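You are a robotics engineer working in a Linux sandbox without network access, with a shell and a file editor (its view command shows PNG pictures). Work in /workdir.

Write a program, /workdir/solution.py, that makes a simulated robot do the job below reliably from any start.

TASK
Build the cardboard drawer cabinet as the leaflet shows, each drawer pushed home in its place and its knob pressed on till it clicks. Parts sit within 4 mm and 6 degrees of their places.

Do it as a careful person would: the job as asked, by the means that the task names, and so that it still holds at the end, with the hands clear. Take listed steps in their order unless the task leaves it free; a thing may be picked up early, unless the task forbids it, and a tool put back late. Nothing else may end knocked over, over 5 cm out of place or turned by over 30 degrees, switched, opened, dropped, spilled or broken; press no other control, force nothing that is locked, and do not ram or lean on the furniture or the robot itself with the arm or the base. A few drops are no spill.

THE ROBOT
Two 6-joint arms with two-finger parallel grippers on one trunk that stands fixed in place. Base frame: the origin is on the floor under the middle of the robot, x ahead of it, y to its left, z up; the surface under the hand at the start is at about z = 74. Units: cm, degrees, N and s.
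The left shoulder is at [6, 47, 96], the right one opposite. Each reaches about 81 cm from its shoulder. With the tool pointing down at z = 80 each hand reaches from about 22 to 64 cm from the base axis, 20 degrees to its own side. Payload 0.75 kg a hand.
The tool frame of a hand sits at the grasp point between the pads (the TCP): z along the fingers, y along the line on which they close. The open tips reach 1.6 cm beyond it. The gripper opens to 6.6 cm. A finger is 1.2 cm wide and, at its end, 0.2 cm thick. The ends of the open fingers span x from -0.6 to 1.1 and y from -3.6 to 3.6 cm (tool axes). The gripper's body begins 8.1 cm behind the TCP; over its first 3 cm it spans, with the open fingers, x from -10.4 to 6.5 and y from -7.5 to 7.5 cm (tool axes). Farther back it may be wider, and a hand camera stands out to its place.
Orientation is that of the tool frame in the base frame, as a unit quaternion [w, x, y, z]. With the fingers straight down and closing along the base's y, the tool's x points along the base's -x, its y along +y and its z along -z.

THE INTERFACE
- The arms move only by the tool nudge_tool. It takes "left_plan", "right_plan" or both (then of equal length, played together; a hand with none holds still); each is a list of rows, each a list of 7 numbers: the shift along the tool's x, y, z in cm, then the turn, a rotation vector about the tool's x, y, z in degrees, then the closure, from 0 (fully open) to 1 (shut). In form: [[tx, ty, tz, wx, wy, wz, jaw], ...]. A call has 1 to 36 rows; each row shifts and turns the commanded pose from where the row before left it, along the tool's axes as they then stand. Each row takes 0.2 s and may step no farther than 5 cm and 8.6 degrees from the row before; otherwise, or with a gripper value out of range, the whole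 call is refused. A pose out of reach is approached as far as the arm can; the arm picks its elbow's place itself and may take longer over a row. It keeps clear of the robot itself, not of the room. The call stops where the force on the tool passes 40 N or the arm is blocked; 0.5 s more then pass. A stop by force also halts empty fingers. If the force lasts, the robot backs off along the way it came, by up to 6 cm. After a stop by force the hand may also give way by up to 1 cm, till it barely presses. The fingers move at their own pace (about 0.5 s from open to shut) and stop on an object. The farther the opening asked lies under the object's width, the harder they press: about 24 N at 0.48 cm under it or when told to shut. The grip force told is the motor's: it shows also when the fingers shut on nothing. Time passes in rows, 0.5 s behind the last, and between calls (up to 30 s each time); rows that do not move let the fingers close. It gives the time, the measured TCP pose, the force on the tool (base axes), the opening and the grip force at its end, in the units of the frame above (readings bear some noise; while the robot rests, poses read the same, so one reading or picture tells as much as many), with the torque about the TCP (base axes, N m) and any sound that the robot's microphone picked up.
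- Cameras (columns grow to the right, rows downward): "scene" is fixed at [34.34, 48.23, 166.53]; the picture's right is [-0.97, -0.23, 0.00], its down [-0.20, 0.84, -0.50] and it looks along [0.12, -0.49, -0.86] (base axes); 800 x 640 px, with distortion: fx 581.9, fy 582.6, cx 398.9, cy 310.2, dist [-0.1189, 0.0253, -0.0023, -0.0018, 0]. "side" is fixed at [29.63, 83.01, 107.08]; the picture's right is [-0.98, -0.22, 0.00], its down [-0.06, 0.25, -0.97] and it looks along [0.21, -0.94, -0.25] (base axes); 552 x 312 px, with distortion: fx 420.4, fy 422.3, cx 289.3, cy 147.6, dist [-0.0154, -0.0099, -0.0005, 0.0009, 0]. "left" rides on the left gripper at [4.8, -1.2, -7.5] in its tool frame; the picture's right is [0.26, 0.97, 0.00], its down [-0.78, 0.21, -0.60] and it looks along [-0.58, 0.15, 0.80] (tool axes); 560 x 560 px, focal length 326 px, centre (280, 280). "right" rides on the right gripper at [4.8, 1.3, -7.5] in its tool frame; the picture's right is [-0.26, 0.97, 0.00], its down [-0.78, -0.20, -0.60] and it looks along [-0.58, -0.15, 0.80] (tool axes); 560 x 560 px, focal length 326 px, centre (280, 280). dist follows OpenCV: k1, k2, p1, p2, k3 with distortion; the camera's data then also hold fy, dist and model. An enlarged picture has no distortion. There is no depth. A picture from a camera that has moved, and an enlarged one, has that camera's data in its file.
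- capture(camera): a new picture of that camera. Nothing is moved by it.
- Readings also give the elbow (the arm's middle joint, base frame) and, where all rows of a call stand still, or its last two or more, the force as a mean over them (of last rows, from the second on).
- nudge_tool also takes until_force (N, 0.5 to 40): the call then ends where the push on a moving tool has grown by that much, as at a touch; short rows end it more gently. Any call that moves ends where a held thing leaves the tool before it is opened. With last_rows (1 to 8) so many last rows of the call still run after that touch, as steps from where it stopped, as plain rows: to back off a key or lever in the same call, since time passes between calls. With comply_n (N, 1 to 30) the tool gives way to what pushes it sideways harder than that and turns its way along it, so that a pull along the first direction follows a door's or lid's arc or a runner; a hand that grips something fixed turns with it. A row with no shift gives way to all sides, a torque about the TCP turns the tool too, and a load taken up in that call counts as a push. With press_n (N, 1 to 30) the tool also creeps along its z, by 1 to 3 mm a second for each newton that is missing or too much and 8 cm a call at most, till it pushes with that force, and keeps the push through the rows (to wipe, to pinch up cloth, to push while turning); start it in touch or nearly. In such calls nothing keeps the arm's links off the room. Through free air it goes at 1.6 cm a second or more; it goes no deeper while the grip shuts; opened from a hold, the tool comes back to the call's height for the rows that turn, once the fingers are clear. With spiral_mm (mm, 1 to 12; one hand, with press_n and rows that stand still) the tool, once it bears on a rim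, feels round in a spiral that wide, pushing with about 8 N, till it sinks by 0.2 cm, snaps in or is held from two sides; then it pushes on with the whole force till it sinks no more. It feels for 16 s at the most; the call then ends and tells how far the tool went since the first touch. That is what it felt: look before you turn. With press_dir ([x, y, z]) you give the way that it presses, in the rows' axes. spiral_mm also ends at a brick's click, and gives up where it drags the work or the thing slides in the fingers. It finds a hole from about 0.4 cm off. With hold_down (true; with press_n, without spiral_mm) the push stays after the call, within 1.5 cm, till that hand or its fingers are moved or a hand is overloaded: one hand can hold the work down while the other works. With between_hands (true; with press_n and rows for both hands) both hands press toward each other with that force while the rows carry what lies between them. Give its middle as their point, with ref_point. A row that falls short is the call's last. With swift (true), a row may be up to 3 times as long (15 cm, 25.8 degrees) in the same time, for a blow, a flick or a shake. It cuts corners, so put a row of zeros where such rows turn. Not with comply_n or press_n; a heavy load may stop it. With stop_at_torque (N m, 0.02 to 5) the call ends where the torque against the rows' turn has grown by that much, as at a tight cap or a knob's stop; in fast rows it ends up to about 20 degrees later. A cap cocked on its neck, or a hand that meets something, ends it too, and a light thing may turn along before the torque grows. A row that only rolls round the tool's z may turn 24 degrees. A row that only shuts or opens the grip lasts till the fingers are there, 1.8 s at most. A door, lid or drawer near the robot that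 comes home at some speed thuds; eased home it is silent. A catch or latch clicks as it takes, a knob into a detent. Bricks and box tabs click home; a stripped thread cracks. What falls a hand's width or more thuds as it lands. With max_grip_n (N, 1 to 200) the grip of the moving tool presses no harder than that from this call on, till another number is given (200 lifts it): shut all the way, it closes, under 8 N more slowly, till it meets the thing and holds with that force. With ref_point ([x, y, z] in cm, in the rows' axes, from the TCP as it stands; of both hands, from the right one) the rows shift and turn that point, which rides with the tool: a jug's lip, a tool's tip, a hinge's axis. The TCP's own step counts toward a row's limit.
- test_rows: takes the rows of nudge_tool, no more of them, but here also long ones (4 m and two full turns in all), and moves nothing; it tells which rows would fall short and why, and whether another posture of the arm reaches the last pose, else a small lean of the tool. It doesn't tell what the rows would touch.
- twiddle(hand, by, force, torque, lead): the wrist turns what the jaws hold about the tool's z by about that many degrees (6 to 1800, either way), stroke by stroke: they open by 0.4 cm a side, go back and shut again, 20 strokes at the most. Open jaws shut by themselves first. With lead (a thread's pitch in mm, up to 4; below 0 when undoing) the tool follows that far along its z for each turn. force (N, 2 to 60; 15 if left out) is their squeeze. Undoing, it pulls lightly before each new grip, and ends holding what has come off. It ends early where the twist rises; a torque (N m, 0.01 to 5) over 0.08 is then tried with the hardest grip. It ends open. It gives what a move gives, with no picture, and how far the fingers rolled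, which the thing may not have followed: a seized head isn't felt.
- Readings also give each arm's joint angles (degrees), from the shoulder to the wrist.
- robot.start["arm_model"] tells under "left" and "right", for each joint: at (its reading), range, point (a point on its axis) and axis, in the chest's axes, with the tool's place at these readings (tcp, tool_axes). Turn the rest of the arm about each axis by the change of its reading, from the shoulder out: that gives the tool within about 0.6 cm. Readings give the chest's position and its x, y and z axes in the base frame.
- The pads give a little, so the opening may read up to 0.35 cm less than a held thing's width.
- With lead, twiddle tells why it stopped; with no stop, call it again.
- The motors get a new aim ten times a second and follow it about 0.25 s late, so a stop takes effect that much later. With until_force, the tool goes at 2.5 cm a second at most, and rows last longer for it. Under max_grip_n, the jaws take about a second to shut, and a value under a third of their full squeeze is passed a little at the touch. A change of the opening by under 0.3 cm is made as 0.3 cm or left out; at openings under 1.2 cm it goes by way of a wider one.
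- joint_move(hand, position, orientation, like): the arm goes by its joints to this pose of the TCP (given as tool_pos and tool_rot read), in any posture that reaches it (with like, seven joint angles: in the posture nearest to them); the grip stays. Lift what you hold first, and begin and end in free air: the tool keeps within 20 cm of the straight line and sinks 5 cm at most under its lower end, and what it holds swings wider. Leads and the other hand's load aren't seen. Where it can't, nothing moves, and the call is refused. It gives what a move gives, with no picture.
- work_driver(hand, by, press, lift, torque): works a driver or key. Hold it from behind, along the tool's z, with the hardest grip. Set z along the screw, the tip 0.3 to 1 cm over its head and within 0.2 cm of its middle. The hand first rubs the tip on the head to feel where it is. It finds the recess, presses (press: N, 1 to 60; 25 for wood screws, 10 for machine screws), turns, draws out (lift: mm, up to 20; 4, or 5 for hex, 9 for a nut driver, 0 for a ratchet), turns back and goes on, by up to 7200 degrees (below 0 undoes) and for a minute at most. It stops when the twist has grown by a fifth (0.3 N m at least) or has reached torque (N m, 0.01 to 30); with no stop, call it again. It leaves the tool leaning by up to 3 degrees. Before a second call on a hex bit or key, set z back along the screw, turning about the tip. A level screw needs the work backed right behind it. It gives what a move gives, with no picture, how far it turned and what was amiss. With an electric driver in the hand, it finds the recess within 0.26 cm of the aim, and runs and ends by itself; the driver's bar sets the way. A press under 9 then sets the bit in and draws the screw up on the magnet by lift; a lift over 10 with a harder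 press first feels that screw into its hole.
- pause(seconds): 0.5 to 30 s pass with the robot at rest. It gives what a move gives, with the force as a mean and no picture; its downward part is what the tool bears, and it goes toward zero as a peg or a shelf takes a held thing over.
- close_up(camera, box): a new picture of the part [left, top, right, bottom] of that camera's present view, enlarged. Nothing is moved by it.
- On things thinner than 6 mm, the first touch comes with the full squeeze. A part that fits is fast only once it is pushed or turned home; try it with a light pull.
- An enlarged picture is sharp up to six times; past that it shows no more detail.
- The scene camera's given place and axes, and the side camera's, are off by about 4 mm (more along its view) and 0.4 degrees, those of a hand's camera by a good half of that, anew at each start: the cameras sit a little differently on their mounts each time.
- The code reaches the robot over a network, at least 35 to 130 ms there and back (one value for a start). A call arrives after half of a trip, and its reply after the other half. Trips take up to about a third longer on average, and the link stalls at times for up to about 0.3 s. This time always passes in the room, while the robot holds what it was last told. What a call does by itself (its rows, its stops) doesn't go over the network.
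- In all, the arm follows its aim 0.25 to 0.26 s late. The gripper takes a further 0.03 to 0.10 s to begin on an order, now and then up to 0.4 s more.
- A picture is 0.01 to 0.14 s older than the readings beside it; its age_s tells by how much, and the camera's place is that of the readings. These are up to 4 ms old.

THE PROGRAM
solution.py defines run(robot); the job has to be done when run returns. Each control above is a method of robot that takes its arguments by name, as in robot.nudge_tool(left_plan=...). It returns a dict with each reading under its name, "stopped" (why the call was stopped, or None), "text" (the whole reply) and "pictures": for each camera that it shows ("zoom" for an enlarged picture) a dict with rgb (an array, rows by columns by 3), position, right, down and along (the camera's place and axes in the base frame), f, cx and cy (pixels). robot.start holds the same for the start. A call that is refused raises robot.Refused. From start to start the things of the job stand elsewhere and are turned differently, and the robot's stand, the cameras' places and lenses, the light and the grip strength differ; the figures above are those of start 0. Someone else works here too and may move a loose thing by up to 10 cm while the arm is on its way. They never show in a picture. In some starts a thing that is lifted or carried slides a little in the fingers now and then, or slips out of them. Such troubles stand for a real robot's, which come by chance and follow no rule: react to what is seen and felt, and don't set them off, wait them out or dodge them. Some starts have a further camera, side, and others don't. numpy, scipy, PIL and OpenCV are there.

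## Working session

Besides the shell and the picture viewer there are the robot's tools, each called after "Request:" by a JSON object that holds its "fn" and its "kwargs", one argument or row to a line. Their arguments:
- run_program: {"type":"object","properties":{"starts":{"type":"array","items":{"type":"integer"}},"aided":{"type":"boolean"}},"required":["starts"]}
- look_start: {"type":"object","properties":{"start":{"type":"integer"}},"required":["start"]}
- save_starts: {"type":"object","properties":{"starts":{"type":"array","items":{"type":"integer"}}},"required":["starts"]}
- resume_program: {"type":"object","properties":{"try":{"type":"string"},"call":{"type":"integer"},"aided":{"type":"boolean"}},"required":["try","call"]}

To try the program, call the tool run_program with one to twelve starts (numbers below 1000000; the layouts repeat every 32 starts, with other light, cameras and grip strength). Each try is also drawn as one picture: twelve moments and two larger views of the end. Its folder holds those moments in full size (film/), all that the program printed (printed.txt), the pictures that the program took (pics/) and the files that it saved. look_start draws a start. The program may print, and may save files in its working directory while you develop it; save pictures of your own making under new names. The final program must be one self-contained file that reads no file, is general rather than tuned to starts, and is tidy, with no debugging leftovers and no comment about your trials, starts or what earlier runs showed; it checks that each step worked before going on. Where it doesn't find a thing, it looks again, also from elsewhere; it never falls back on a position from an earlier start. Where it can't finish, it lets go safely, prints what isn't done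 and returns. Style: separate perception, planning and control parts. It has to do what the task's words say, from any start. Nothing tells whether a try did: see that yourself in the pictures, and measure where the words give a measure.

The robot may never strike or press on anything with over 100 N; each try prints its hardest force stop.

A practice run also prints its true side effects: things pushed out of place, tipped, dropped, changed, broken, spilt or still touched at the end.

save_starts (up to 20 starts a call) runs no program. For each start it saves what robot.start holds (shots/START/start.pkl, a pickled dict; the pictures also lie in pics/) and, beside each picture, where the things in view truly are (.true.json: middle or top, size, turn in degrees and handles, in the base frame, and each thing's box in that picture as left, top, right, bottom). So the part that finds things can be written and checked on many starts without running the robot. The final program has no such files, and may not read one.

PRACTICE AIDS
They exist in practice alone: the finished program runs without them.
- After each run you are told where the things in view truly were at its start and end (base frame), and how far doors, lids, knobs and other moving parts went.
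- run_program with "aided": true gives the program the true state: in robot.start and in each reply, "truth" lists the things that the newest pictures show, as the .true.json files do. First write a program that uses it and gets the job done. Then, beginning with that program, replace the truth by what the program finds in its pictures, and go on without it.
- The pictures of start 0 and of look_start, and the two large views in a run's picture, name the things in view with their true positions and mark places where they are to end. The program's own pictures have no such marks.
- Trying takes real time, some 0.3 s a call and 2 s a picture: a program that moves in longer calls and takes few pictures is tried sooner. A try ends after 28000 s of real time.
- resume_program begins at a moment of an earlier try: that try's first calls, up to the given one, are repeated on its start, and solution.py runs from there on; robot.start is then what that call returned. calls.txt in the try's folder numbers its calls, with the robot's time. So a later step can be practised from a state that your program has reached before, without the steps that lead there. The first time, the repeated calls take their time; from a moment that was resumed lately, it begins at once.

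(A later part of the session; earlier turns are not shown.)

```bash
cd /workdir && cat src/g_planner.py
```

```text
from e2_eyes import *  # dev

# =============================================================================
# Planning, part 1: free space, postures and paths
# Joint angles here are the true ones.
# =============================================================================

PLATFORM_FRONT, PLATFORM_TOP, FARTHEST = 16.5, 83.5, 78.0
TRAVEL_MARGIN, MOTOR_END, MOTOR_ROOM = 2.0, np.array([-9.2, 0, -11.0]), 4.3


class Room:
    """What an arm has to keep clear of: shapes, the table, the robot's own stand and the room's wall."""

    def __init__(self, obstacles, table, floor=TRAY_TOP, margin=0.0):
        self.obstacles = [(shape, inverse(T), apply(T, shape.middle)) for shape, T in obstacles]
        self.table, self.floor, self.margin = table, floor, margin

    def clearance(self, balls):
        """For each set of balls its least distance from everything, as far as the travel margin."""
        centres, radii = balls[..., :3].reshape(-1, 3), balls[..., 3].ravel() + self.margin
        free = np.full(len(radii), TRAVEL_MARGIN)
        if self.table is not None:
            x, y, z = centres.T
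            fixed = [z - self.floor, y - self.table.right, FARTHEST - x, np.maximum(x - PLATFORM_FRONT, z - PLATFORM_TOP)]
            free = np.minimum(free, np.min(fixed, axis=0) - radii)
        low, high = centres.min(0), centres.max(0)
        for shape, back, middle in self.obstacles:
            if np.linalg.norm(middle - middle.clip(low, high)) < shape.radius + radii.max() + TRAVEL_MARGIN:
                local = apply(back, centres)
                near = np.flatnonzero(np.maximum(local - shape.high, shape.low - local).max(1) - radii < free)
                if len(near):
                    free[near] = np.minimum(free[near], shape.clearance(local[near]) - radii[near])
        return free.reshape(balls.shape[:-1]).min(-1)


def placed_balls(poses, balls):
    centres = np.einsum("mij,nj->mni", poses[:, :3, :3], balls[:, :3]) + poses[:, None, :3, 3]
    return np.concatenate([centres, np.broadcast_to(balls[:, 3:], (*centres.shape[:2], 1))], axis=2)


def arm_balls(hand, angles, opening, load=()):
    """For each posture the balls round the hand, the forearm and the load's points (tool axes)."""
    poses, joints, _ = hand.arm.kinematics.chain(np.atleast_2d(angles))
    own = np.vstack([hand_balls(hand.side, round(opening, 1)), np.pad(np.reshape(load, (-1, 3)), ((0, 0), (0, 1)))])
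    forearm = joints[:, 2, None] + np.linspace(0, 0.85, 6)[:, None] * (joints[:, 3] - joints[:, 2])[:, None]
    return np.concatenate([placed_balls(poses, own), np.pad(forearm, ((0, 0), (0, 0), (0, 1)), constant_values=3.8)], axis=1)


def swept_balls(side, poses, opening):
    """The hand's balls along straight lines between tool poses of one orientation."""
    places = np.concatenate([np.linspace(a, b, 2 + int(np.linalg.norm(b - a) / 0.8)) for a, b in itertools.pairwise(poses[:, :3, 3])])
    steps = np.repeat(poses[:1], len(places), axis=0)
    steps[:, :3, 3] = places
    return placed_balls(steps, hand_balls(side, round(opening, 1)))


def strain(hand, angles):
    """How awkward postures are: near a joint's end, with a straight wrist or with much roll; inf where impossible."""
    reading = angles - hand.parent.offsets
    slack = np.minimum(reading - JOINT_LOW, JOINT_HIGH - reading) / DEG
    cost = (np.maximum(1 - slack / 18, 0) ** 2).sum(-1) + np.maximum(2 - np.abs(reading[..., 4]) / (11 * DEG), 0) ** 2
    cost += 0.4 * (reading[..., 3] / (90 * DEG)) ** 2 + 0.1 * (reading[..., 5] / (90 * DEG)) ** 2 + 0.2 * (reading[..., 4] < 0)
    for barred in hand.barred:
        cost = np.where(np.abs(angles - barred).max(-1) < 7 * DEG, np.inf, cost)
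    return np.where(np.nan_to_num(slack.min(-1), nan=-1) > 0, cost, np.inf)


def postures(hand, poses):
    """For ways of a few tool poses each (..., k, 4, 4): the angles at each pose, and the way's strain.
    The robot keeps the gripper's motor well away from its stand."""
    angles = np.stack([hand.arm.kinematics.solve(poses, flipped) for flipped in (False, True)])
    jumps = np.nan_to_num(np.abs(np.diff(angles, axis=-2))).max((-1, -2), initial=0) > 60 * DEG
    motor = poses[..., :3, :3] @ MOTOR_END + poses[..., :3, 3]
    cramped = np.maximum(motor[..., 0] - PLATFORM_FRONT, motor[..., 2] - PLATFORM_TOP).min(-1) < MOTOR_ROOM
    costs = np.where(jumps | cramped, np.inf, strain(hand, angles).max(-1))
    return np.where((costs[0] <= costs[1])[..., None, None], angles[0], angles[1]), costs.min(0)


def grow_path(start, goal, passable, detours):
    """Postures that join the start to the goal: from both a tree grows toward the detours until they meet. None if they don't."""
    def distance(a, b):
        return np.linalg.norm((a - b) * [1, 1, 0.8, 0.4, 0.5, 0.3])

    trees = [[start]], [[goal]]
    for n, q in enumerate(detours):
        branch = min(trees[n % 2], key=lambda branch: distance(branch[-1], q))
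        q = q + (branch[-1] - q) * max(1 - 25 * DEG / max(distance(branch[-1], q), DEG), 0)
        if passable(branch[-1], q):
            trees[n % 2].append(branch + [q])
            for other in sorted(trees[1 - n % 2], key=lambda other: distance(other[-1], q))[:2]:
                if passable(q, other[-1]):
                    return (branch + [q] + other[::-1])[:: -1 if n % 2 else 1]
    return None


def find_path(hand, room, start, goal, opening, load, margin):
    """Postures after the start that lead to the goal on straight joint moves; None if there is no such path.
    It keeps the margin from everything, except near ends that have less."""
    kinematics = hand.arm.kinematics
    ends = kinematics.tool([start, goal])
    at_ends = room.clearance(arm_balls(hand, [start, goal], opening, load))

    def is_free(angles):
        away = np.linalg.norm(kinematics.tool(angles)[:, None, :3, 3] - ends[:, :3, 3], axis=2)
        needed = np.minimum(margin, (at_ends - 0.25 + 0.09 * margin * np.maximum(away - 1.5, 0)).min(1))
        return np.all(room.clearance(arm_balls(hand, angles, opening, load)) >= needed)

    def passable(a, b):
        angles = np.linspace(a, b, 2 + int((np.abs(b - a) * [55, 55, 45, 20, 25, 12]).sum() / 1.6))
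        return is_free(angles[::-7]) and is_free(angles)

    def detours():
        """Postures for the start's side and the goal's by turns: first plain ways out, then ever wilder ones."""
        rng = np.random.default_rng(0)
        for back, up in ((0, 4), (4, 2), (0, 9), (4, 8), (9, 3), (9, 9), (3, 16)):
            for T, q in zip(ends, (start, goal)):
                out = kinematics.nearest(lifted(T @ shift(z=-back), (0, 0, up)), q)
                yield out if np.all((out > JOINT_LOW) & (out < JOINT_HIGH)) else q - 1.5 * up * DEG * np.eye(6)[1]
        for scatter in np.linspace(0.3, 2.0, 500):
            q = start + rng.uniform() * (goal - start) + scatter * DEG * (rng.normal(size=6) * [20, 14, 18, 20, 24, 25] - [0, 18, 0, 0, 0, 0])
            q = np.clip(q, JOINT_LOW + 3 * DEG, JOINT_HIGH - 3 * DEG)
            if kinematics.tool(q)[0, 3] < max(*ends[:, 0, 3], 54) + 3:
                yield q

    path = [start, goal] if passable(start, goal) else grow_path(start, goal, passable, detours())
    if path is None:
        return None
    shortened = [0]
    while shortened[-1] < len(path) - 1:
        last = shortened[-1]
        shortened.append(next(n for n in range(len(path) - 1, last, -1) if n == last + 1 or passable(path[last], path[n])))
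    return [path[n] for n in shortened[1:]]


# =============================================================================
# Planning, part 2: which hand takes a part how, and by which route it gets to its place
# =============================================================================

HOVER, HANDOVER_COST, REGRASP_COST = 5.0, 4.0, 6.0
LIFTING_REACH = 52.0  # with the wrist farther out, the shoulder can hardly lift the plinth


@dataclass(eq=False)
class Stroke:
    """A hand's straight way to a grasp on a part that is at a pose, with the joint angles at the way's points."""

    hand: Hand
    grasp: Grasp
    part: np.ndarray
    angles: np.ndarray
    cost: float
    entry: list = None
    lift: float = 0.0


@dataclass(eq=False)
class Step:
    """One move of a route: "pick", "hand over" (with the giver's stroke first), "put down" or "fit"."""

    action: str
    strokes: list

    @property
    def cost(self):
        return sum(stroke.cost for stroke in self.strokes)


def tightness(clearance):
    return math.inf if clearance < 0.05 else 2.0 * max(1 - clearance / 0.7, 0) ** 2


def lift_for(kind, T, obstacles):
    """How far a part has to go straight up to be clear of its neighbours."""
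    points = apply(T, kind.points)
    tops = [points[:, 2].min() + 2.0]
    for shape, other in obstacles:
        corners = apply(other, shape.vertices)
        if np.linalg.norm(points[:, None, :2] - corners[::1 + len(corners) // 40, :2], axis=2).min() < 4.5:
            tops.append(corners[:, 2].max())
    return min(max(tops) - points[:, 2].min() + 1.5, 7.5)


def picks(hand, kind, T, obstacles, table, grasps=None):
    """The strokes by which the hand can take up a part that rests at T, the least strained first."""
    grasps = grasps or kind.grasps
    lift = lift_for(kind, T, obstacles)
    at = T @ np.array([grasp.pose for grasp in grasps])
    ways = np.stack([at @ shift(z=-HOVER), at, shift(z=lift) @ at], axis=1)
    angles, costs = postures(hand, ways)
    costs += [grasp.cost for grasp in grasps]
    if kind is PLINTH:
        costs += (np.fmax(hand.arm.kinematics.stretch(angles[:, 1]) - LIFTING_REACH, 0) / 3) ** 2
    floor = min(apply(T, kind.shape.vertices)[:, 2].min(), TRAY_TOP) - 0.1
    room, own = Room(obstacles, table, floor), Room([(kind.shape, T)], None)
    for i in np.argsort(costs)[: np.isfinite(costs).sum()]:
        if placed_balls(at[i : i + 1], hand_balls(hand.side, 1.0))[0, :, 2].min() < floor:
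            continue
        coming, going = swept_balls(hand.side, ways[i, :2], grasps[i].opening), swept_balls(hand.side, ways[i, 1:], grasps[i].width)
        clearance = room.clearance(np.concatenate([coming, going])).min()
        if clearance > 0.05 and own.clearance(coming).min() > -0.07 and room.clearance(arm_balls(hand, angles[i], 1.0)[:, -6:]).min() > 0:
            yield Stroke(hand, grasps[i], T, angles[i], costs[i] + tightness(clearance), lift=lift)


def fittings(hand, place, base, obstacles, table, grasps=None):
    """The strokes by which the hand can bring a part into its place on a host at base, the least strained first."""
    kind = place.kind
    options = list(itertools.product(range(len(place.entries)), kind.symmetries if grasps else kind.symmetries[:1], grasps or kind.grasps))
    at = np.array([place.pose @ S @ grasp.pose for _, S, grasp in options])
    shifts = np.array([[pose(point) for point in entry] for entry in place.entries])[[n for n, _, _ in options]]
    ways = base @ shifts @ at[:, None]
    ways = np.concatenate([ways, ways[:, -1:] @ shift(z=-HOVER)], axis=1)
    angles, costs = postures(hand, ways)
    costs += [grasp.cost + 0.7 * n for n, _, grasp in options]
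    room = Room(obstacles, table, TRAY_TOP - 0.2)
    for i in np.argsort(costs)[: np.isfinite(costs).sum()]:
        n, S, grasp = options[i]
        clearance = room.clearance(swept_balls(hand.side, ways[i, -2:], grasp.opening)).min()
        if clearance > 0.05:
            clearance = min(clearance, room.clearance(swept_balls(hand.side, ways[i, :-1], grasp.width)).min())
        if clearance > 0.05 and room.clearance(arm_balls(hand, angles[i], 1.0)[:, -6:]).min() > 0:
            for S, twin in [(S, grasp)] if grasps else kind.twins[grasp]:
                yield Stroke(hand, twin, place.pose @ S, angles[i], costs[i] + tightness(clearance), entry=place.entries[n])


def touched(things, balls):
    return [thing for thing in things if Room([(thing.kind.shape, thing.pose)], None).clearance(balls) < 0.1]


def in_the_way_in(things, place, base):
    """Those of the things that a part would brush on its way into its place on a host at base."""
    return touched(things, np.pad(apply(base, place.sweep), ((0, 0), (0, 1)), constant_values=0.7))


@functools.cache
def turns_in_air():
    ups = [v for v in itertools.product((-1, 0, 1), repeat=3) if any(v)]
    tipped = [inverse(frame((0, 0, 0), up, np.cross(up, (0.3, 0.5, 0.8)))) for up in ups]
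    return np.array([turn(Z, yaw) @ T for T in tipped for yaw in range(0, 360, 24)])


@functools.lru_cache(maxsize=4000)
def link_costs(kind, grasp):
    """Rough costs of getting from a grasp to each of the kind's grasps: in the air, and by way of the table."""
    relative = inverse(grasp.pose) @ kind.grasp_poses
    apart = np.degrees(np.arccos(relative[:, 2, 2].clip(-1, 1)))
    in_air = np.where(apart > 50, HANDOVER_COST + ((apart - 115) / 70) ** 2, np.inf)
    giver = Room([(hand_shape(round(opening, 1)), np.eye(4)) for opening in (grasp.width, grasp.opening)] + [(CAMERA_SHAPE, np.eye(4))], None)
    for opening in {other.opening for other in kind.grasps}:
        same = np.flatnonzero(np.isfinite(in_air) & [other.opening == opening for other in kind.grasps])
        if len(same):
            clearances = giver.clearance(placed_balls(relative[same], hand_balls("right", round(opening - 0.7, 1))))
            in_air[same] += [tightness(c / 2) for c in clearances]
    by_table = np.full(len(relative), np.inf)
    for rest in kind.rests:
        first, second = np.degrees(np.arccos(-(rest @ grasp.pose)[2, 2].clip(-1, 1))), np.degrees(np.arccos(-(rest @ kind.grasp_poses)[:, 2, 2].clip(-1, 1)))
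        if first < 76 and is_steady(kind, rest):
            by_table = np.minimum(by_table, np.where(second < 76, REGRASP_COST + (first / 50) ** 2 + (second / 50) ** 2, np.inf))
    return in_air + kind.grasp_costs, by_table + kind.grasp_costs


def is_steady(kind, rest):
    """Whether a part can be left like that: not a panel on its edge, and not the back where it can't be pinched."""
    return kind is not BACK and (kind is not WALL or abs(rest[2, 0]) > 0.9)


def eyes_round(target, distance, azimuths, elevations):
    return np.array([target + distance * (direction(a) * math.cos(e * DEG) + Z * math.sin(e * DEG)) for a in azimuths for e in elevations])


def share_shown(shape, T, eye, bodies):
    """How much of the shape shows from the eye past the bodies, as a share of the square round it."""
    middle = apply(T, shape.middle)
    sight = frame(middle, middle - eye, -Z + 0.01 * X)
    rays = apply(sight, np.mgrid[-1:1:16j, -1:1:16j, 0:0:1j].reshape(3, -1).T * shape.radius) - eye
    reach = shape.cast(apply(inverse(T), eye), rays @ T[:3, :3])[0]
    hits = rays[np.isfinite(reach)] * reach[np.isfinite(reach), None]
    return np.sum(~hidden(hits, [(body, shift(*-eye) @ at) for body, at in bodies])) / len(rays)


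class Planner:
    def __init__(self, world):
        self.world = world
        self.hands = list(world.hands.values())

    def other(self, hand):
        return self.hands[1 - self.hands.index(hand)]

    def path(self, hand, goal, opening):
        """A path from where the hand is, with what it holds, past everything else."""
        other = self.other(hand)
        room = Room(self.world.obstacles([hand.load]) + other.bodies(), self.world.table)
        load = () if hand.load is None else apply(hand.load.local, hand.load.kind.points)
        paths = (find_path(hand, room, hand.angles, goal, opening, load, margin) for margin in (TRAVEL_MARGIN - 0.1, 0.8))
        return next(filter(None, paths), None)

    @functools.cache
    def parking(self, hand):
        """A posture that leaves the table to the other arm and hides the least of it from the scene camera."""
        outward, eye = 1 if hand.side == "left" else -1, self.world.lenses["scene"].given[:3, 3]
        rays = np.mgrid[28:66:14j, -56:46:36j, 77:77:1j].reshape(3, -1).T - eye
        options = DEG * np.array([[outward * waist, -38, 116, 0, 82, 0] for waist in (10, -5, 30, -25, 50, -45, 75)])
        cameras = [(Shape([box((-6, 6), (-6, 6), (-8, 3), DARK)]), view.given) for name, view in self.world.lenses.items() if name not in self.world.hands]
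        options = options[Room(cameras, Table()).clearance(arm_balls(hand, options, FULL_OPENING)) > TRAVEL_MARGIN - 0.1]
        hiding = [hidden(rays, [(shape, shift(*-eye) @ T) for shape, T in hand.arm.kinematics.bodies(q, FULL_OPENING)]).mean() for q in options]
        return options[np.argmin(hiding + 0.003 * np.arange(len(options)))]

    def easiest(self, hand, angles, costs, room, opening):
        """The least costly of the postures that is free, or None."""
        load = () if hand.load is None else apply(hand.load.local, hand.load.kind.points)
        costs = costs + 0.3 * np.nan_to_num(np.abs(angles - hand.angles).max(1))
        for i in np.argsort(costs)[: min(np.isfinite(costs).sum(), 600)]:
            if room.clearance(arm_balls(hand, angles[i], opening, load))[0] > TRAVEL_MARGIN - 0.1:
                return angles[i]
        return None

    def facing(self, hand, target, eyes):
        """Postures and their strain, eye by eye, in which the hand's camera sees the target above the fingers."""
        cameras = [frame(eye, target - eye, -Z + 0.01 * X) @ turn(Z, roll) @ turn(X, -17) for eye in eyes for roll in range(0, 360, 20)]
        angles, costs = postures(hand, (np.array(cameras) @ inverse(self.world.mounts[hand.side]))[:, None])
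        return angles[:, 0], costs.reshape(len(eyes), -1)

    def viewpoint(self, hand, target, distance, azimuths=range(0, 360, 30), elevations=(50, 65, 80)):
        angles, costs = self.facing(hand, target, eyes_round(target, distance, azimuths, elevations))
        return self.easiest(hand, angles, costs.ravel(), Room(self.world.obstacles(), self.world.table), FULL_OPENING)

    def watching(self, hand, stroke, thing, T):
        """A free posture from which the hand sees much of a part at T while the other hand makes its stroke; None if there is none."""
        working = [stroke.hand.arm.kinematics.bodies(q, stroke.grasp.opening) for q in stroke.angles]
        obstacles, target = self.world.obstacles([thing]), apply(T, thing.shape.middle)
        camera = self.world.cameras[hand.side].pose
        eyes = np.vstack([*(eyes_round(target, near + 0.9 * thing.shape.radius, range(0, 360, 20), (18, 32, 48)) for near in (17, 24)), camera[:3, 3]])
        angles, costs = self.facing(hand, target, eyes)
        ahead = apply(inverse(camera @ turn(X, 17)), target)
        angles[-1], costs[-1] = hand.angles, np.inf
        if unit(ahead)[2] > math.cos(16 * DEG) and ahead[2] < 36:
            costs[-1, -1] = -0.3
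        shown = np.array([np.isfinite(row).any() and share_shown(thing.shape, T, eye, obstacles + working[-2]) for eye, row in zip(eyes, costs)], float)
        shown /= np.linalg.norm(eyes - target, axis=1)
        costs += np.where(shown > 0, -5 * np.sqrt(shown / max(shown.max(), 1e-9)), np.inf)[:, None]
        room = Room(obstacles + [body for bodies in working for body in bodies] + [(thing.shape, shift(z=6) @ T)], self.world.table, margin=1.0)
        return self.easiest(hand, angles, costs.ravel(), room, FULL_OPENING)

    def holding(self, hand, roof, stroke, point):
        """A stroke by which the hand can bear on the roof's front near a point while the other hand makes its stroke; None if there is none.
        The hand leans in its arm's plane, where the joints are strong."""
        working = [body for q in stroke.angles for body in stroke.hand.arm.kinematics.bodies(q, stroke.grasp.opening)]
        across, shoulder = apply(inverse(roof.pose), np.array([point, hand.arm.kinematics.shoulder]))
        holds = []
        for spot in HOLDING_SPOTS:
            closing = direction(heading(spot - shoulder) + 90)
            holds += pinches(spot, closing, -Z, range(-50, 51, 10), 0.0, 0.15 * abs(spot[0] - 0.7 * across[0]) + 2.5 * (spot[1] > 0), gap=0, rise=0.5)
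        room = Room(working, None, margin=1.0)
        options = picks(hand, ROOF, roof.pose, self.world.obstacles([roof]), self.world.table, holds)
        rated = [(option.cost + 3 * tightness(room.clearance(arm_balls(hand, option.angles[:2], 0.0)).min() / 2.5), option) for option in options]
        cost, best = min(rated, key=lambda entry: entry[0], default=(math.inf, None))
        return best if cost < math.inf else None

    def showing(self, hand, camera):
        """A free posture in which the hand shows the telling side of its load to a fixed camera; None if there is none."""
        thing, eye = hand.load, self.world.cameras[camera].pose[:3, 3]
        spots = [(x, y, z) for x in (38, 48) for y in (-12, 2, 16) for z in (100, 108)]
        parts = np.concatenate([pose(spot) @ turns_in_air() @ pose(-thing.shape.middle) for spot in spots])
        facing = np.einsum("ni,ni->n", parts[:, :3, :3] @ thing.kind.telling, unit(eye - parts[:, :3, 3]))
        parts, facing = parts[facing > 0.55], facing[facing > 0.55]
        angles, costs = postures(hand, (parts @ inverse(thing.local))[:, None])
        for i in np.flatnonzero(np.isfinite(costs)):
            links = hand.arm.kinematics.bodies(angles[i, 0], hand.arm.opening)[1:3]
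            costs[i] += 4 * hidden(apply(parts[i], thing.shape.vertices[:8]) - eye, [(shape, shift(*-eye) @ T) for shape, T in links]).mean() - facing[i]
        return self.easiest(hand, angles[:, 0], costs, Room(self.world.obstacles([thing]), self.world.table), hand.arm.opening)

    def handover(self, kind, giver, given, taker, taken, obstacles):
        """The best meeting of both hands in the air, or None."""
        table = self.world.table
        spots = [(x, y, z) for x in (36, 44, 52) for y in (-6, 6) for z in (93, 101)]
        parts = np.concatenate([pose(spot) @ turns_in_air() @ pose(-kind.shape.middle) for spot in spots])
        costs = np.array([0.04 * (z - 93) + 0.5 * (not table.is_bare(np.array([[x, y]]))[0]) for x, y, z in spots]).repeat(len(turns_in_air()))
        sides = []
        for hand, grasp in ((giver, given), (taker, taken)):
            wrists = (parts @ grasp.pose @ shift(z=-HAND_LENGTH))[:, :3, 3]
            costs = costs + np.where((np.linalg.norm(wrists - hand.arm.kinematics.shoulder, axis=1) < 60) & (wrists[:, 2] > 88), 0, np.inf)
        parts, costs = parts[np.isfinite(costs)], costs[np.isfinite(costs)]
        for hand, grasp in ((giver, given), (taker, taken)):
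            at = parts @ grasp.pose
            ways = np.stack([at @ shift(z=-HOVER - 1), at], axis=1)
            angles, strains = postures(hand, ways)
            sides.append((hand, grasp, angles, ways, strains))
            costs = costs + strains
        room = Room(obstacles, table)
        for i in np.argsort(costs)[: min(np.isfinite(costs).sum(), 12)]:
            clearances = []
            for (hand, grasp, angles, ways, _), (other, held, across, _, _) in (sides, sides[::-1]):
                facing = Room(other.arm.kinematics.bodies(across[i, 1], held.width), None)
                load = apply(inverse(grasp.pose), kind.points)
                clearances.append(room.clearance(arm_balls(hand, angles[i], grasp.opening, load)).min() - 1.2)
                clearances.append(facing.clearance(swept_balls(hand.side, ways[i], grasp.opening)).min())
                clearances.append(facing.clearance(arm_balls(hand, angles[i], grasp.width)).min())
            if min(clearances) > 0.1:
                return Step("hand over", [Stroke(hand, grasp, parts[i], angles[i], costs[i] / 2) for hand, grasp, angles, _, _ in sides])
        return None

    def put_down(self, kind, giver, given, taker, taken, obstacles, steady=True):
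        """The best way to leave the part on a free piece of the table for the next grasp, or None."""
        table = self.world.table
        room, reach = table.room_at(obstacles), np.linalg.norm(kind.shape.high - kind.shape.low) / 2
        rests = [rest for rest in kind.rests if (is_steady(kind, rest) or not steady) and max((rest @ grasp.pose)[2, 2] for grasp in (given, taken)) < -0.2]
        parts = np.array([flat_pose(x, y, TABLE_TOP, yaw) @ rest for x, y in table.free_spots(room, 0.6 * reach + 1) for yaw in range(0, 360, 20) for rest in rests])
        if len(parts) == 0:
            return None
        costs = sum(postures(hand, (parts @ grasp.pose)[:, None])[1] for hand, grasp in ((giver, given), (taker, taken)))
        roomy = (i for i in np.argsort(costs)[: np.isfinite(costs).sum()] if room[table.index(apply(parts[i], kind.points))].min() > 1.2)
        for i in itertools.islice(roomy, 12):
            strokes = [next(picks(hand, kind, parts[i], obstacles, table, [grasp]), None) for hand, grasp in ((giver, given), (taker, taken))]
            if None not in strokes:
                return Step("put down", strokes)
        return None

    def route(self, thing, goals, shunned=(), most=4):
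        """The cheapest steps from where the part is to the end of one of the strokes that goals(hand, grasps) gives."""
        kind, table, obstacles = thing.kind, self.world.table, self.world.obstacles([thing])
        ends = {(stroke.hand, stroke.grasp): stroke for hand in self.hands for stroke in reversed(list(goals(hand, None)))}
        queue, order, done = [], itertools.count(), set()
        beyond = HANDOVER_COST + min((stroke.cost for stroke in ends.values()), default=math.inf)

        def penalty(grasp):
            return 3.0 * shunned.count(grasp)

        def push(cost, hold, steps, link=None):
            ahead = 0 if hold is None else min(ends[hold].cost - hold[1].cost if hold in ends else math.inf, beyond)
            if cost + ahead < math.inf and hold not in done:
                heapq.heappush(queue, (cost + ahead, next(order), cost, hold, steps, link))

        if thing.loose:
            for hand in self.hands:
                for stroke in picks(hand, kind, thing.pose, obstacles, table):
                    push(stroke.cost + penalty(stroke.grasp), (hand, stroke.grasp), [Step("pick", [stroke])])
        else:
            hold = (thing.parent, replace(thing.parent.grasp, pose=inverse(thing.local)))
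            ends.update({hold: replace(stroke, cost=stroke.cost + penalty(thing.parent.grasp)) for stroke in itertools.islice(goals(hold[0], [hold[1]]), 1)})
            push(0.0, hold, [])
        trials = 0
        while queue and trials < 250:
            _, _, cost, hold, steps, link = heapq.heappop(queue)
            if hold is None:
                return steps
            if hold in done:
                continue
            if link is not None:
                trials += 1
                step = link[0](kind, *link[1], *hold, obstacles)
                if step is not None:
                    push(cost + 0.3 * step.cost + penalty(hold[1]), hold, steps + [step])
                continue
            done.add(hold)
            if hold in ends:
                push(cost + ends[hold].cost - hold[1].cost, None, steps + [Step("fit", [ends[hold]])])
            if len(steps) < most:
                in_air, by_table = link_costs(kind, hold[1])
                for i in np.flatnonzero(np.isfinite(in_air)) if kind is not PLINTH else ():
                    push(cost + in_air[i], (self.other(hold[0]), kind.grasps[i]), steps, (self.handover, hold))
                for i, hand in itertools.product(np.flatnonzero(np.isfinite(by_table)), self.hands):
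                    push(cost + by_table[i], (hand, kind.grasps[i]), steps, (self.put_down, hold))
        return None

    def hindrances(self, thing, place, grasps=None):
        """The loose parts that are in the thing's way into its place, or in the hand's way if they leave it no other."""
        world, base = self.world, self.world.host_of(place).pose
        loose = [other for other in world.loose() if other not in (thing, world.plinth)]

        def best(without):
            obstacles = world.obstacles([thing, *world.firm_on(thing), *without])
            strokes = (next(fittings(hand, place, base, obstacles, world.table, grasps), None) for hand in self.hands)
            return min(filter(None, strokes), key=lambda stroke: stroke.cost, default=None)

        if (found := in_the_way_in(loose, place, base)) or best([]) or (stroke := best(loose)) is None:
            return found
        return touched(loose, arm_balls(stroke.hand, stroke.angles, stroke.grasp.opening).reshape(-1, 4))

    def aside(self, kind, hand, grasp, obstacles):
        """The best way to put a part down, or None: if it can be, not before the cabinet and not on its edge."""
        aprons = [[(apron, self.world.plinth.pose)] for apron in APRONS if self.world.built()]
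        options = ((steady, apron) for steady in (True, False) for apron in [*aprons, []])
        return next(filter(None, (self.put_down(kind, hand, grasp, hand, grasp, obstacles + apron, steady) for steady, apron in options)), None)

    def route_to_place(self, thing, place, shunned=()):
        obstacles, base = self.world.obstacles([thing]), self.world.host_of(place).pose
        return self.route(thing, lambda hand, grasps: fittings(hand, place, base, obstacles, self.world.table, grasps), shunned)

    def route_to_rest(self, thing, T, shunned=(), most=3):
        obstacles = self.world.obstacles([thing])
        return self.route(thing, lambda hand, grasps: picks(hand, thing.kind, T, obstacles, self.world.table, grasps), shunned, most)
```

```bash
cd /workdir && cat src/l_job.py src/e2_eyes.py
```

```text
from k2_fitting import *  # dev

# =============================================================================
# The job
# =============================================================================

ATTEMPTS, CHECK = 14, "check the cabinet"


@dataclass
class Task:
    """A piece of the work; a touch-up has a patience, the most tries in a row."""

    name: str
    action: object
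    patience: int = None


class Job:
    def __init__(self, robot):
        link = self.link = Link(robot)
        world = self.world = World(link.arms, robot.start)
        world.table = Table()
        self.eyes, self.planner = Eyes(link, world), Planner(world)
        self.motion = Motion(world, self.planner)
        self.scout = Scout(world, self.eyes, self.planner, self.motion)
        self.skills = Skills(world, self.eyes, self.planner, self.motion, self.scout)
        self.shunned, self.tries, self.touch_ups = [], collections.Counter(), collections.Counter()
        self.surveyed, self.tows, self.site, self.checked = False, 0, None, False

    def survey(self):
        self.scout.survey()
        self.surveyed = True

    def carry(self, thing, plan):
        """Follows the route that plan() gives, planned anew after each step, up to its last stroke, which it returns."""
        for _ in range(8):
            if not (thing.loose or thing.certain):
                self.skills.tell_direction(thing.parent)
            route = plan()
            if route is None:
                thing.misses += thing.loose
                raise Setback(f"there is no way to move the {thing.kind.name}")
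            action, strokes = route[0].action, route[0].strokes
            if action == "fit":
                return strokes[0]
            with self.blaming(strokes[-1].grasp):
                if action == "pick":
                    self.skills.pick(thing, *strokes)
                elif action == "hand over":
                    self.skills.hand_over(thing, *strokes)
                else:
                    self.skills.put_down(thing, strokes[0])
        raise Setback(f"the {thing.kind.name} gets nowhere")

    @contextlib.contextmanager
    def blaming(self, grasp):
        """If what is done within fails, the grasp is less likely to be chosen again."""
        self.shunned.append(grasp)
        yield
        self.shunned.pop()

    def set_plinth(self):
        plinth = self.world.plinth
        if plinth.loose and self.tows < 2 and (tow := choose_tow(self.world)):
            self.skills.tow(plinth, *tow)
            self.tows += 1
        site = choose_site(self.world, self.planner)
        if site is None:
            raise Setback("there is no room to build in")
        if not plinth.loose or gap_between(site, plinth.pose)[0] > 1e-3:
            self.skills.put_down(plinth, self.carry(plinth, lambda: self.planner.route_to_rest(plinth, site, self.shunned)))
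        self.site = site

    def part_for(self, place):
        """The part that is in a hand already, else the nearest one that can be brought to the place."""
        world = self.world
        self.skills.empty_hands(but=place.kind)
        if world.held():
            return world.held()[0]
        if not world.loose(place.kind):
            self.scout.hunt(place.kind)
        parts = sorted(world.loose(place.kind), key=lambda thing: np.linalg.norm(thing.middle - world.plinth.middle))
        return next((thing for thing in parts[:-1] if self.planner.route_to_place(thing, place, self.shunned)), parts[-1])

    def fill(self, place):
        host = self.world.host_of(place)
        if place.kind is KNOB and protrusion(host) > 1.0:
            self.skills.empty_hands()
            self.skills.push_home(host)
        thing = self.part_for(place)
        self.skills.clear_way(thing, place)
        stroke = self.carry(thing, lambda: self.planner.route_to_place(thing, place, self.shunned))
        with self.blaming(stroke.hand.grasp):
            self.skills.fit(thing, place, stroke)
        self.touch_ups.clear()

    def check(self):
        self.skills.look_over()
        self.checked = True
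        del self.touch_ups[CHECK]

    def tasks(self):
        """What is still to be done as things now stand, the most pressing first."""
        world, skills, tasks = self.world, self.skills, []
        if not self.surveyed:
            return [Task("find the parts", self.survey), Task("build the cabinet", None)]
        if self.site is None or (not world.built() and gap_between(self.site, world.plinth.pose)[0] > 3):
            tasks.append(Task("set out the plinth", self.set_plinth))
        empty = [place for place in LEAFLET if world.part_at(place.name) is None]
        patience = 3 if empty else 6
        if not (empty or self.checked):
            tasks.append(Task(CHECK, self.check, patience))
        if world.racking() > (MOST_RACKING if world.held() else 0.25 if not empty else 0.35 if empty[0].kind is DRAWERS["blue"] else 0.55):
            tasks.append(Task("straighten the cabinet", functools.partial(skills.straighten, world.part_at("roof")), 6))
        for thing in () if world.held() else world.built():
            if thing.kind in DRAWERS.values() and protrusion(thing) > HOME:
                tasks.append(Task(f"push the {thing.place.name} home", functools.partial(skills.push_home, thing), patience))
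        return tasks + [Task(f"fit the {place.name}", functools.partial(self.fill, place)) for place in empty]

    def work(self):
        """Does one task after the other. A touch-up that keeps failing is left till another part is in; any other task that does ends the work."""
        while task := next((task for task in self.tasks() if task.patience is None or self.touch_ups[task.name] < task.patience), None):
            if task.patience is None and self.tries[task.name] == ATTEMPTS:
                break
            (self.tries if task.patience is None else self.touch_ups)[task.name] += 1
            self.attempt(task.name, task.action)

    def attempt(self, name, action):
        self.checked = False
        try:
            if self.surveyed:
                self.scout.make_sure()
            action()
        except (Setback, self.link.robot.Refused) as setback:
            print(f"Could not {name} this time: {setback}")

    def wind_up(self):
        """Leaves the hands empty and clear, and says what is not done."""
        for hand in self.world.hands.values():
            with contextlib.suppress(Setback):
                if hand.load is not None:
                    self.skills.set_aside(hand)
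            with contextlib.suppress(Setback):
                self.motion.park(hand)
        undone = [task.name for task in self.tasks()]
        print("Not done: " + ", ".join(undone) if undone else "The cabinet is built.")


def run(robot):
    job = Job(robot)
    job.work()
    job.wind_up()
from e1_search import *  # dev

# =============================================================================
# Perception, part 5: taking pictures and updating the belief from them
# =============================================================================

WORK_AREA = np.array([[19.0, -68.0], [71.0, 56.0]])


@dataclass
class Sight:
    """What one picture says of a thing: whether enough of it is in view, whether it is there, and the fit."""

    in_view: bool
    found: bool
    fit: Fit
    colour: float = 0.0
    surprise: float = 0.0


def agreement(sights):
    """From 0 to 1, how well a thing fits in all those pictures that it is in."""
    sights = [sight for sight in sights if sight.in_view]
    return sum(s.fit.count * s.fit.support * min(0.5 + s.colour, 1) for s in sights) / max(sum(s.fit.count for s in sights), 1)


class Eyes:
    def __init__(self, link, world):
        self.link, self.world = link, world
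        self.gains = {name: [view.gains] for name, view in world.lenses.items()}
        self.fixed = [name for name in world.cameras if name not in world.hands]
        for side in world.hands:
            self.check_fingers(self.restamp(world.lenses[side]))

    def framing(self, camera, points, margin):
        """The box round the points in the camera's picture, and its share of that picture's width; None if they are out of its sight."""
        lens, seen = self.world.lenses[camera], apply(inverse(self.world.cameras[camera].pose), points)
        pixels = lens.project_distorted(seen)
        if np.mean(lens.inside(pixels) & (seen[:, 2] > 2)) < 0.2:
            return None, 1.0
        low, high = pixels.min(0).clip(0, lens.size), pixels.max(0).clip(0, lens.size)
        share = np.clip(((high - low + 2 * margin * lens.f / seen[:, 2].mean()) / lens.size).max(), 1 / 6, 1)
        half = share * lens.size / 2
        middle = np.clip((low + high) / 2, half, lens.size - half)
        return [int(v) for v in (*np.ceil(middle - half), *np.floor(middle + half))], share

    def shoot(self, camera, points=None, margin=2.0):
        """A new view from the camera, enlarged round the points. A fixed camera gives None if they are out of its sight."""
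        world = self.world
        if camera in world.hands:
            self.link.refresh()
        box, share = (None, 1.0) if points is None else self.framing(camera, points, margin)
        if camera in world.hands and share > 0.5:
            picture = self.link.call("capture", camera=camera)["pictures"][camera]
        elif box is None:
            return None
        else:
            picture = self.link.call("close_up", camera=camera, box=box)["pictures"]["zoom"]
        view = View(picture, camera, self.gains[camera])
        for hand in world.hands.values():
            hand.catch_up()
        return self.restamp(view)

    def shots(self, cameras, things):
        """New views of the things from those of the cameras that have them in sight."""
        points = np.concatenate([apply(thing.pose, thing.shape.vertices) for thing in things])
        return list(filter(None, [self.shoot(camera, points) for camera in dict.fromkeys(cameras)]))

    def restamp(self, view):
        """Gives a view that was just taken the camera's and the arms' poses as they are now believed."""
        view.pose = self.world.cameras[view.camera].pose
        view.arms = [body for hand in self.world.hands.values() for body in hand.bodies()[: 1 if hand.side == view.camera else 4]]
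        return view

    def overview(self, cameras, area):
        """Enlarged views from fixed cameras that together cover an area of the table."""
        (x0, y0), (x1, y1) = area
        cuts = np.linspace(y0, y1, 2 + int((y1 - y0) / 44))
        tiles = [np.mgrid[x0:x1:4j, a:b:4j, TABLE_TOP : TABLE_TOP + 8 : 2j].reshape(3, -1).T for a, b in itertools.pairwise(cuts)]
        return list(filter(None, [self.shoot(camera, tile, 1.0) for camera in cameras for tile in tiles]))

    def blockers(self, view, thing):
        """All else that may hide the thing, in the camera's axes."""
        world = self.world
        others = [other for other in world.things if other is not thing]
        bodies = [(other.shape, other.pose) for other in others if not other.firm]
        back = inverse(view.pose)
        return [(shape, back @ T) for shape, T in bodies + view.arms]

    def sight(self, view, thing, doubt=None):
        """Fits the thing near where it is believed to be (within the given doubt, or the belief's), without changing the belief."""
        belief = self.world.belief
        T, slopes = belief.relative(self.world.cameras[view.camera], thing)
        doubt = (belief.doubt(slopes) if doubt is None else doubt) + carried(spread(0.06, 0.3), pose(-thing.shape.middle))
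        blockers = in_the_way(thing.shape, T, self.blockers(self.restamp(view), thing))
        fit = fit_shape(view, thing.shape, T, doubt, blockers)
        if fit.count < FEWEST_POINTS:
            return Sight(False, False, fit)
        colour = colour_agreement(view, thing.shape, fit.pose, blockers)
        return Sight(True, fit.support > GOOD_SUPPORT and (colour > GOOD_COLOUR or fit.count * (fit.support - GOOD_SUPPORT) > 25), fit, colour)

    def accept(self, view, node, fit, middle, floor=1.0, size_doubt=0.0):
        """Takes in a fit. The doubt about the apparent size, as a share, is one about the distance."""
        belief = self.world.belief
        T, slopes = belief.relative(self.world.cameras[view.camera], node)
        farther = size_doubt * np.pad(middle - inverse(T)[:3, 3], (0, 3))
        noise = floor**2 * carried(spread(0.025, 0.12), pose(-middle)) + np.outer(farther, farther)
        surprise = belief.fuse(slopes, *fit.evidence(T, noise))
        self.restamp(view)
        return surprise

    def check(self, view, thing, doubt=None):
        """Updates the belief if the thing shows where it should."""
        sight = self.sight(view, thing, doubt)
        if sight.found:
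            sight.surprise = self.accept(view, thing, sight.fit, thing.shape.middle, size_doubt=0.07 * (thing.kind is KNOB))
        return sight

    def measure(self, views, thing, leeway):
        """Updates the belief from views of one moment. If the thing fits much better elsewhere within the leeway (a covariance),
        it is taken to have moved there. Returns whether it was found, or None if it is not in view."""
        belief, before = self.world.belief, self.world.belief.save()
        sights = {view: sight for view in views if view.shows(thing) > 0.1 and (sight := self.check(view, thing)).in_view}
        if not sights:
            return None
        if agreement(sights.values()) < 0.43 or any(sight.surprise > 30 or not sight.found for sight in sights.values()):
            bar, best, believed = max(agreement(sights.values()) + 0.1, 0.42), belief.save(), thing.local
            caution = 0.006 * min(400 / sum(sight.fit.count for sight in sights.values()), 1)
            twins = [(other.shape, other.pose) for other in self.world.things if other.kind is thing.kind and other is not thing]
            for first in sorted(sights, key=lambda view: sights[view].fit.support - 0.001 * sights[view].fit.count)[:2]:
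                belief.restore(before)
                thing.loosen(leeway)
                allowed = belief.covariance[thing.columns, thing.columns] + spread(0.05, 0.3)
                again = {view: self.check(view, thing) for view in sorted(sights, key=lambda view: view is not first)}
                again[first] = self.sight(first, thing) if len(again) > 1 else again[first]
                step = step_between(believed, thing.local)
                if agreement(again.values()) > bar + caution * min(step @ np.linalg.solve(allowed, step), 30) and has_room(thing.kind, thing.pose, twins):
                    bar, best, sights = agreement(again.values()), belief.save(), again
            belief.restore(best)
        found = any(sight.found for sight in sights.values())
        if found and not thing.certain and self.tell_apart(thing, {view: sight.fit for view, sight in sights.items() if sight.fit.support > 0.18}):
            sights = {view: self.check(view, thing) for view in sights}
        return found and agreement(sights.values()) > GOOD_SUPPORT - 0.03

    def tell_apart(self, thing, fits):
        """Weighs the fits in some views against the thing's look-alikes; returns whether it took one of these to be better.
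        Only its underside tells for sure which way round the roof is."""
        kind, shape, leads = thing.kind, thing.shape, 0.0
        doubt = carried(spread(0.15, 1.5), pose(-shape.middle))
        for view, fit in fits.items():
            blockers = in_the_way(shape, fit.pose, self.blockers(self.restamp(view), thing))
            merits = np.array([fit_shape(view, shape, fit.pose @ move, doubt, blockers).merit for move in [np.eye(4), *kind.lookalikes]])
            leads += merits[1:] - merits[0]
        clear = min(1.1 * shape.radius, 7.0)
        shown = kind is not ROOF or any(unit(inverse(fit.pose)[:3, 3]) @ kind.telling > 0.2 for fit in fits.values())
        thing.certain = shown and abs(max(leads)) > clear
        if max(leads) > 0.6 * clear:
            thing.shift_by(kind.lookalikes[np.argmax(leads)], doubt)
        return max(leads) > 0.6 * clear

    def check_fingers(self, view):
        """Learns from the open fingers how the hand's camera sits."""
        hand = self.world.hands[view.camera]
        T, slopes = self.world.belief.relative(self.world.cameras[view.camera], hand)
        fit = fit_shape(view, Shape(finger_tips(hand.arm.opening)), T, self.world.belief.doubt(slopes) + spread(0.03, 0.1))
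        if fit.support > 0.35:
            self.accept(view, hand, fit, FINGERTIP, 2.0)

    def look_for(self, models, views, area):
        """Searches the views for the models and adds what is found to the world."""
        world = self.world
        for view in views:
            view.pose = world.cameras[view.camera].pose if view.camera in self.fixed else view.pose
        search = Search(views, world.obstacles() + world.phantoms)
        for group in ([model for model in models if model is not KNOB], [model for model in models if model is KNOB]):
            for find in search.find_all(group, *world.table.clip(area)):
                for kind, T in RACKED if find.model is RACK else [(find.model, np.eye(4))]:
                    thing = self.adopt(kind, find.pose @ T, carried(find.covariance, T), find.margin, views)
                    thing.slot = (kind, T) if find.model is RACK else None

    def find_rack(self, panels, views, area):
        """Searches the views for all of the panels at once, as they stand in their holders."""
        find = Search(views, self.world.obstacles(panels) + self.world.phantoms).find(Rack([panel.slot for panel in panels]), *area)
        for panel in panels if find is not None else ():
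            T = find.pose @ panel.slot[1]
            panel.reset(None, T, resting_doubt(panel.kind, T, 0.4, 1.5, 0.2, 1.0))

    def find_cabinet(self, views, area):
        """Searches the views for the plinth with all that is built on it; it is taken not to have been turned round."""
        plinth = self.world.plinth
        parts = [plinth, *self.world.built()]
        model = Model("cabinet", [solid.placed(inverse(plinth.pose) @ part.pose) for part in parts for solid in part.kind.shape.solids], [Z])
        find = Search(views, self.world.obstacles(parts)).find(model, *area)
        if find is not None:
            across = find.pose[:3, 0] * np.sign(find.pose[:3, 0] @ plinth.pose[:3, 0])
            T = flat_pose(*find.pose[:2, 3], TABLE_TOP, heading(across))
            plinth.reset(None, T, resting_doubt(PLINTH, T, 0.6, 2.0))

    def adopt(self, kind, T, covariance, margin, views):
        """Adds a part that was found. What fixed cameras alone have seen of it shares their error."""
        near = covariance + carried(spread(0.15, 1.0), pose(-kind.shape.middle))
        fixed = all(view.camera in self.fixed for view in views)
        if kind is PLINTH:
            T, near = flat_pose(*T[:2, 3], TABLE_TOP, heading(T[:3, 0])), resting_doubt(kind, T, 0.6, 1.5)
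        thing = self.world.add(kind, T, near + resting_doubt(kind, T, 2.0 if fixed else 0.3, 1.0))
        thing.certain = not kind.lookalikes or (margin > min(4 * kind.shape.radius, 14) and kind is not ROOF)
        for view in views if fixed else ():
            self.check(view, thing, near)
        return thing
```

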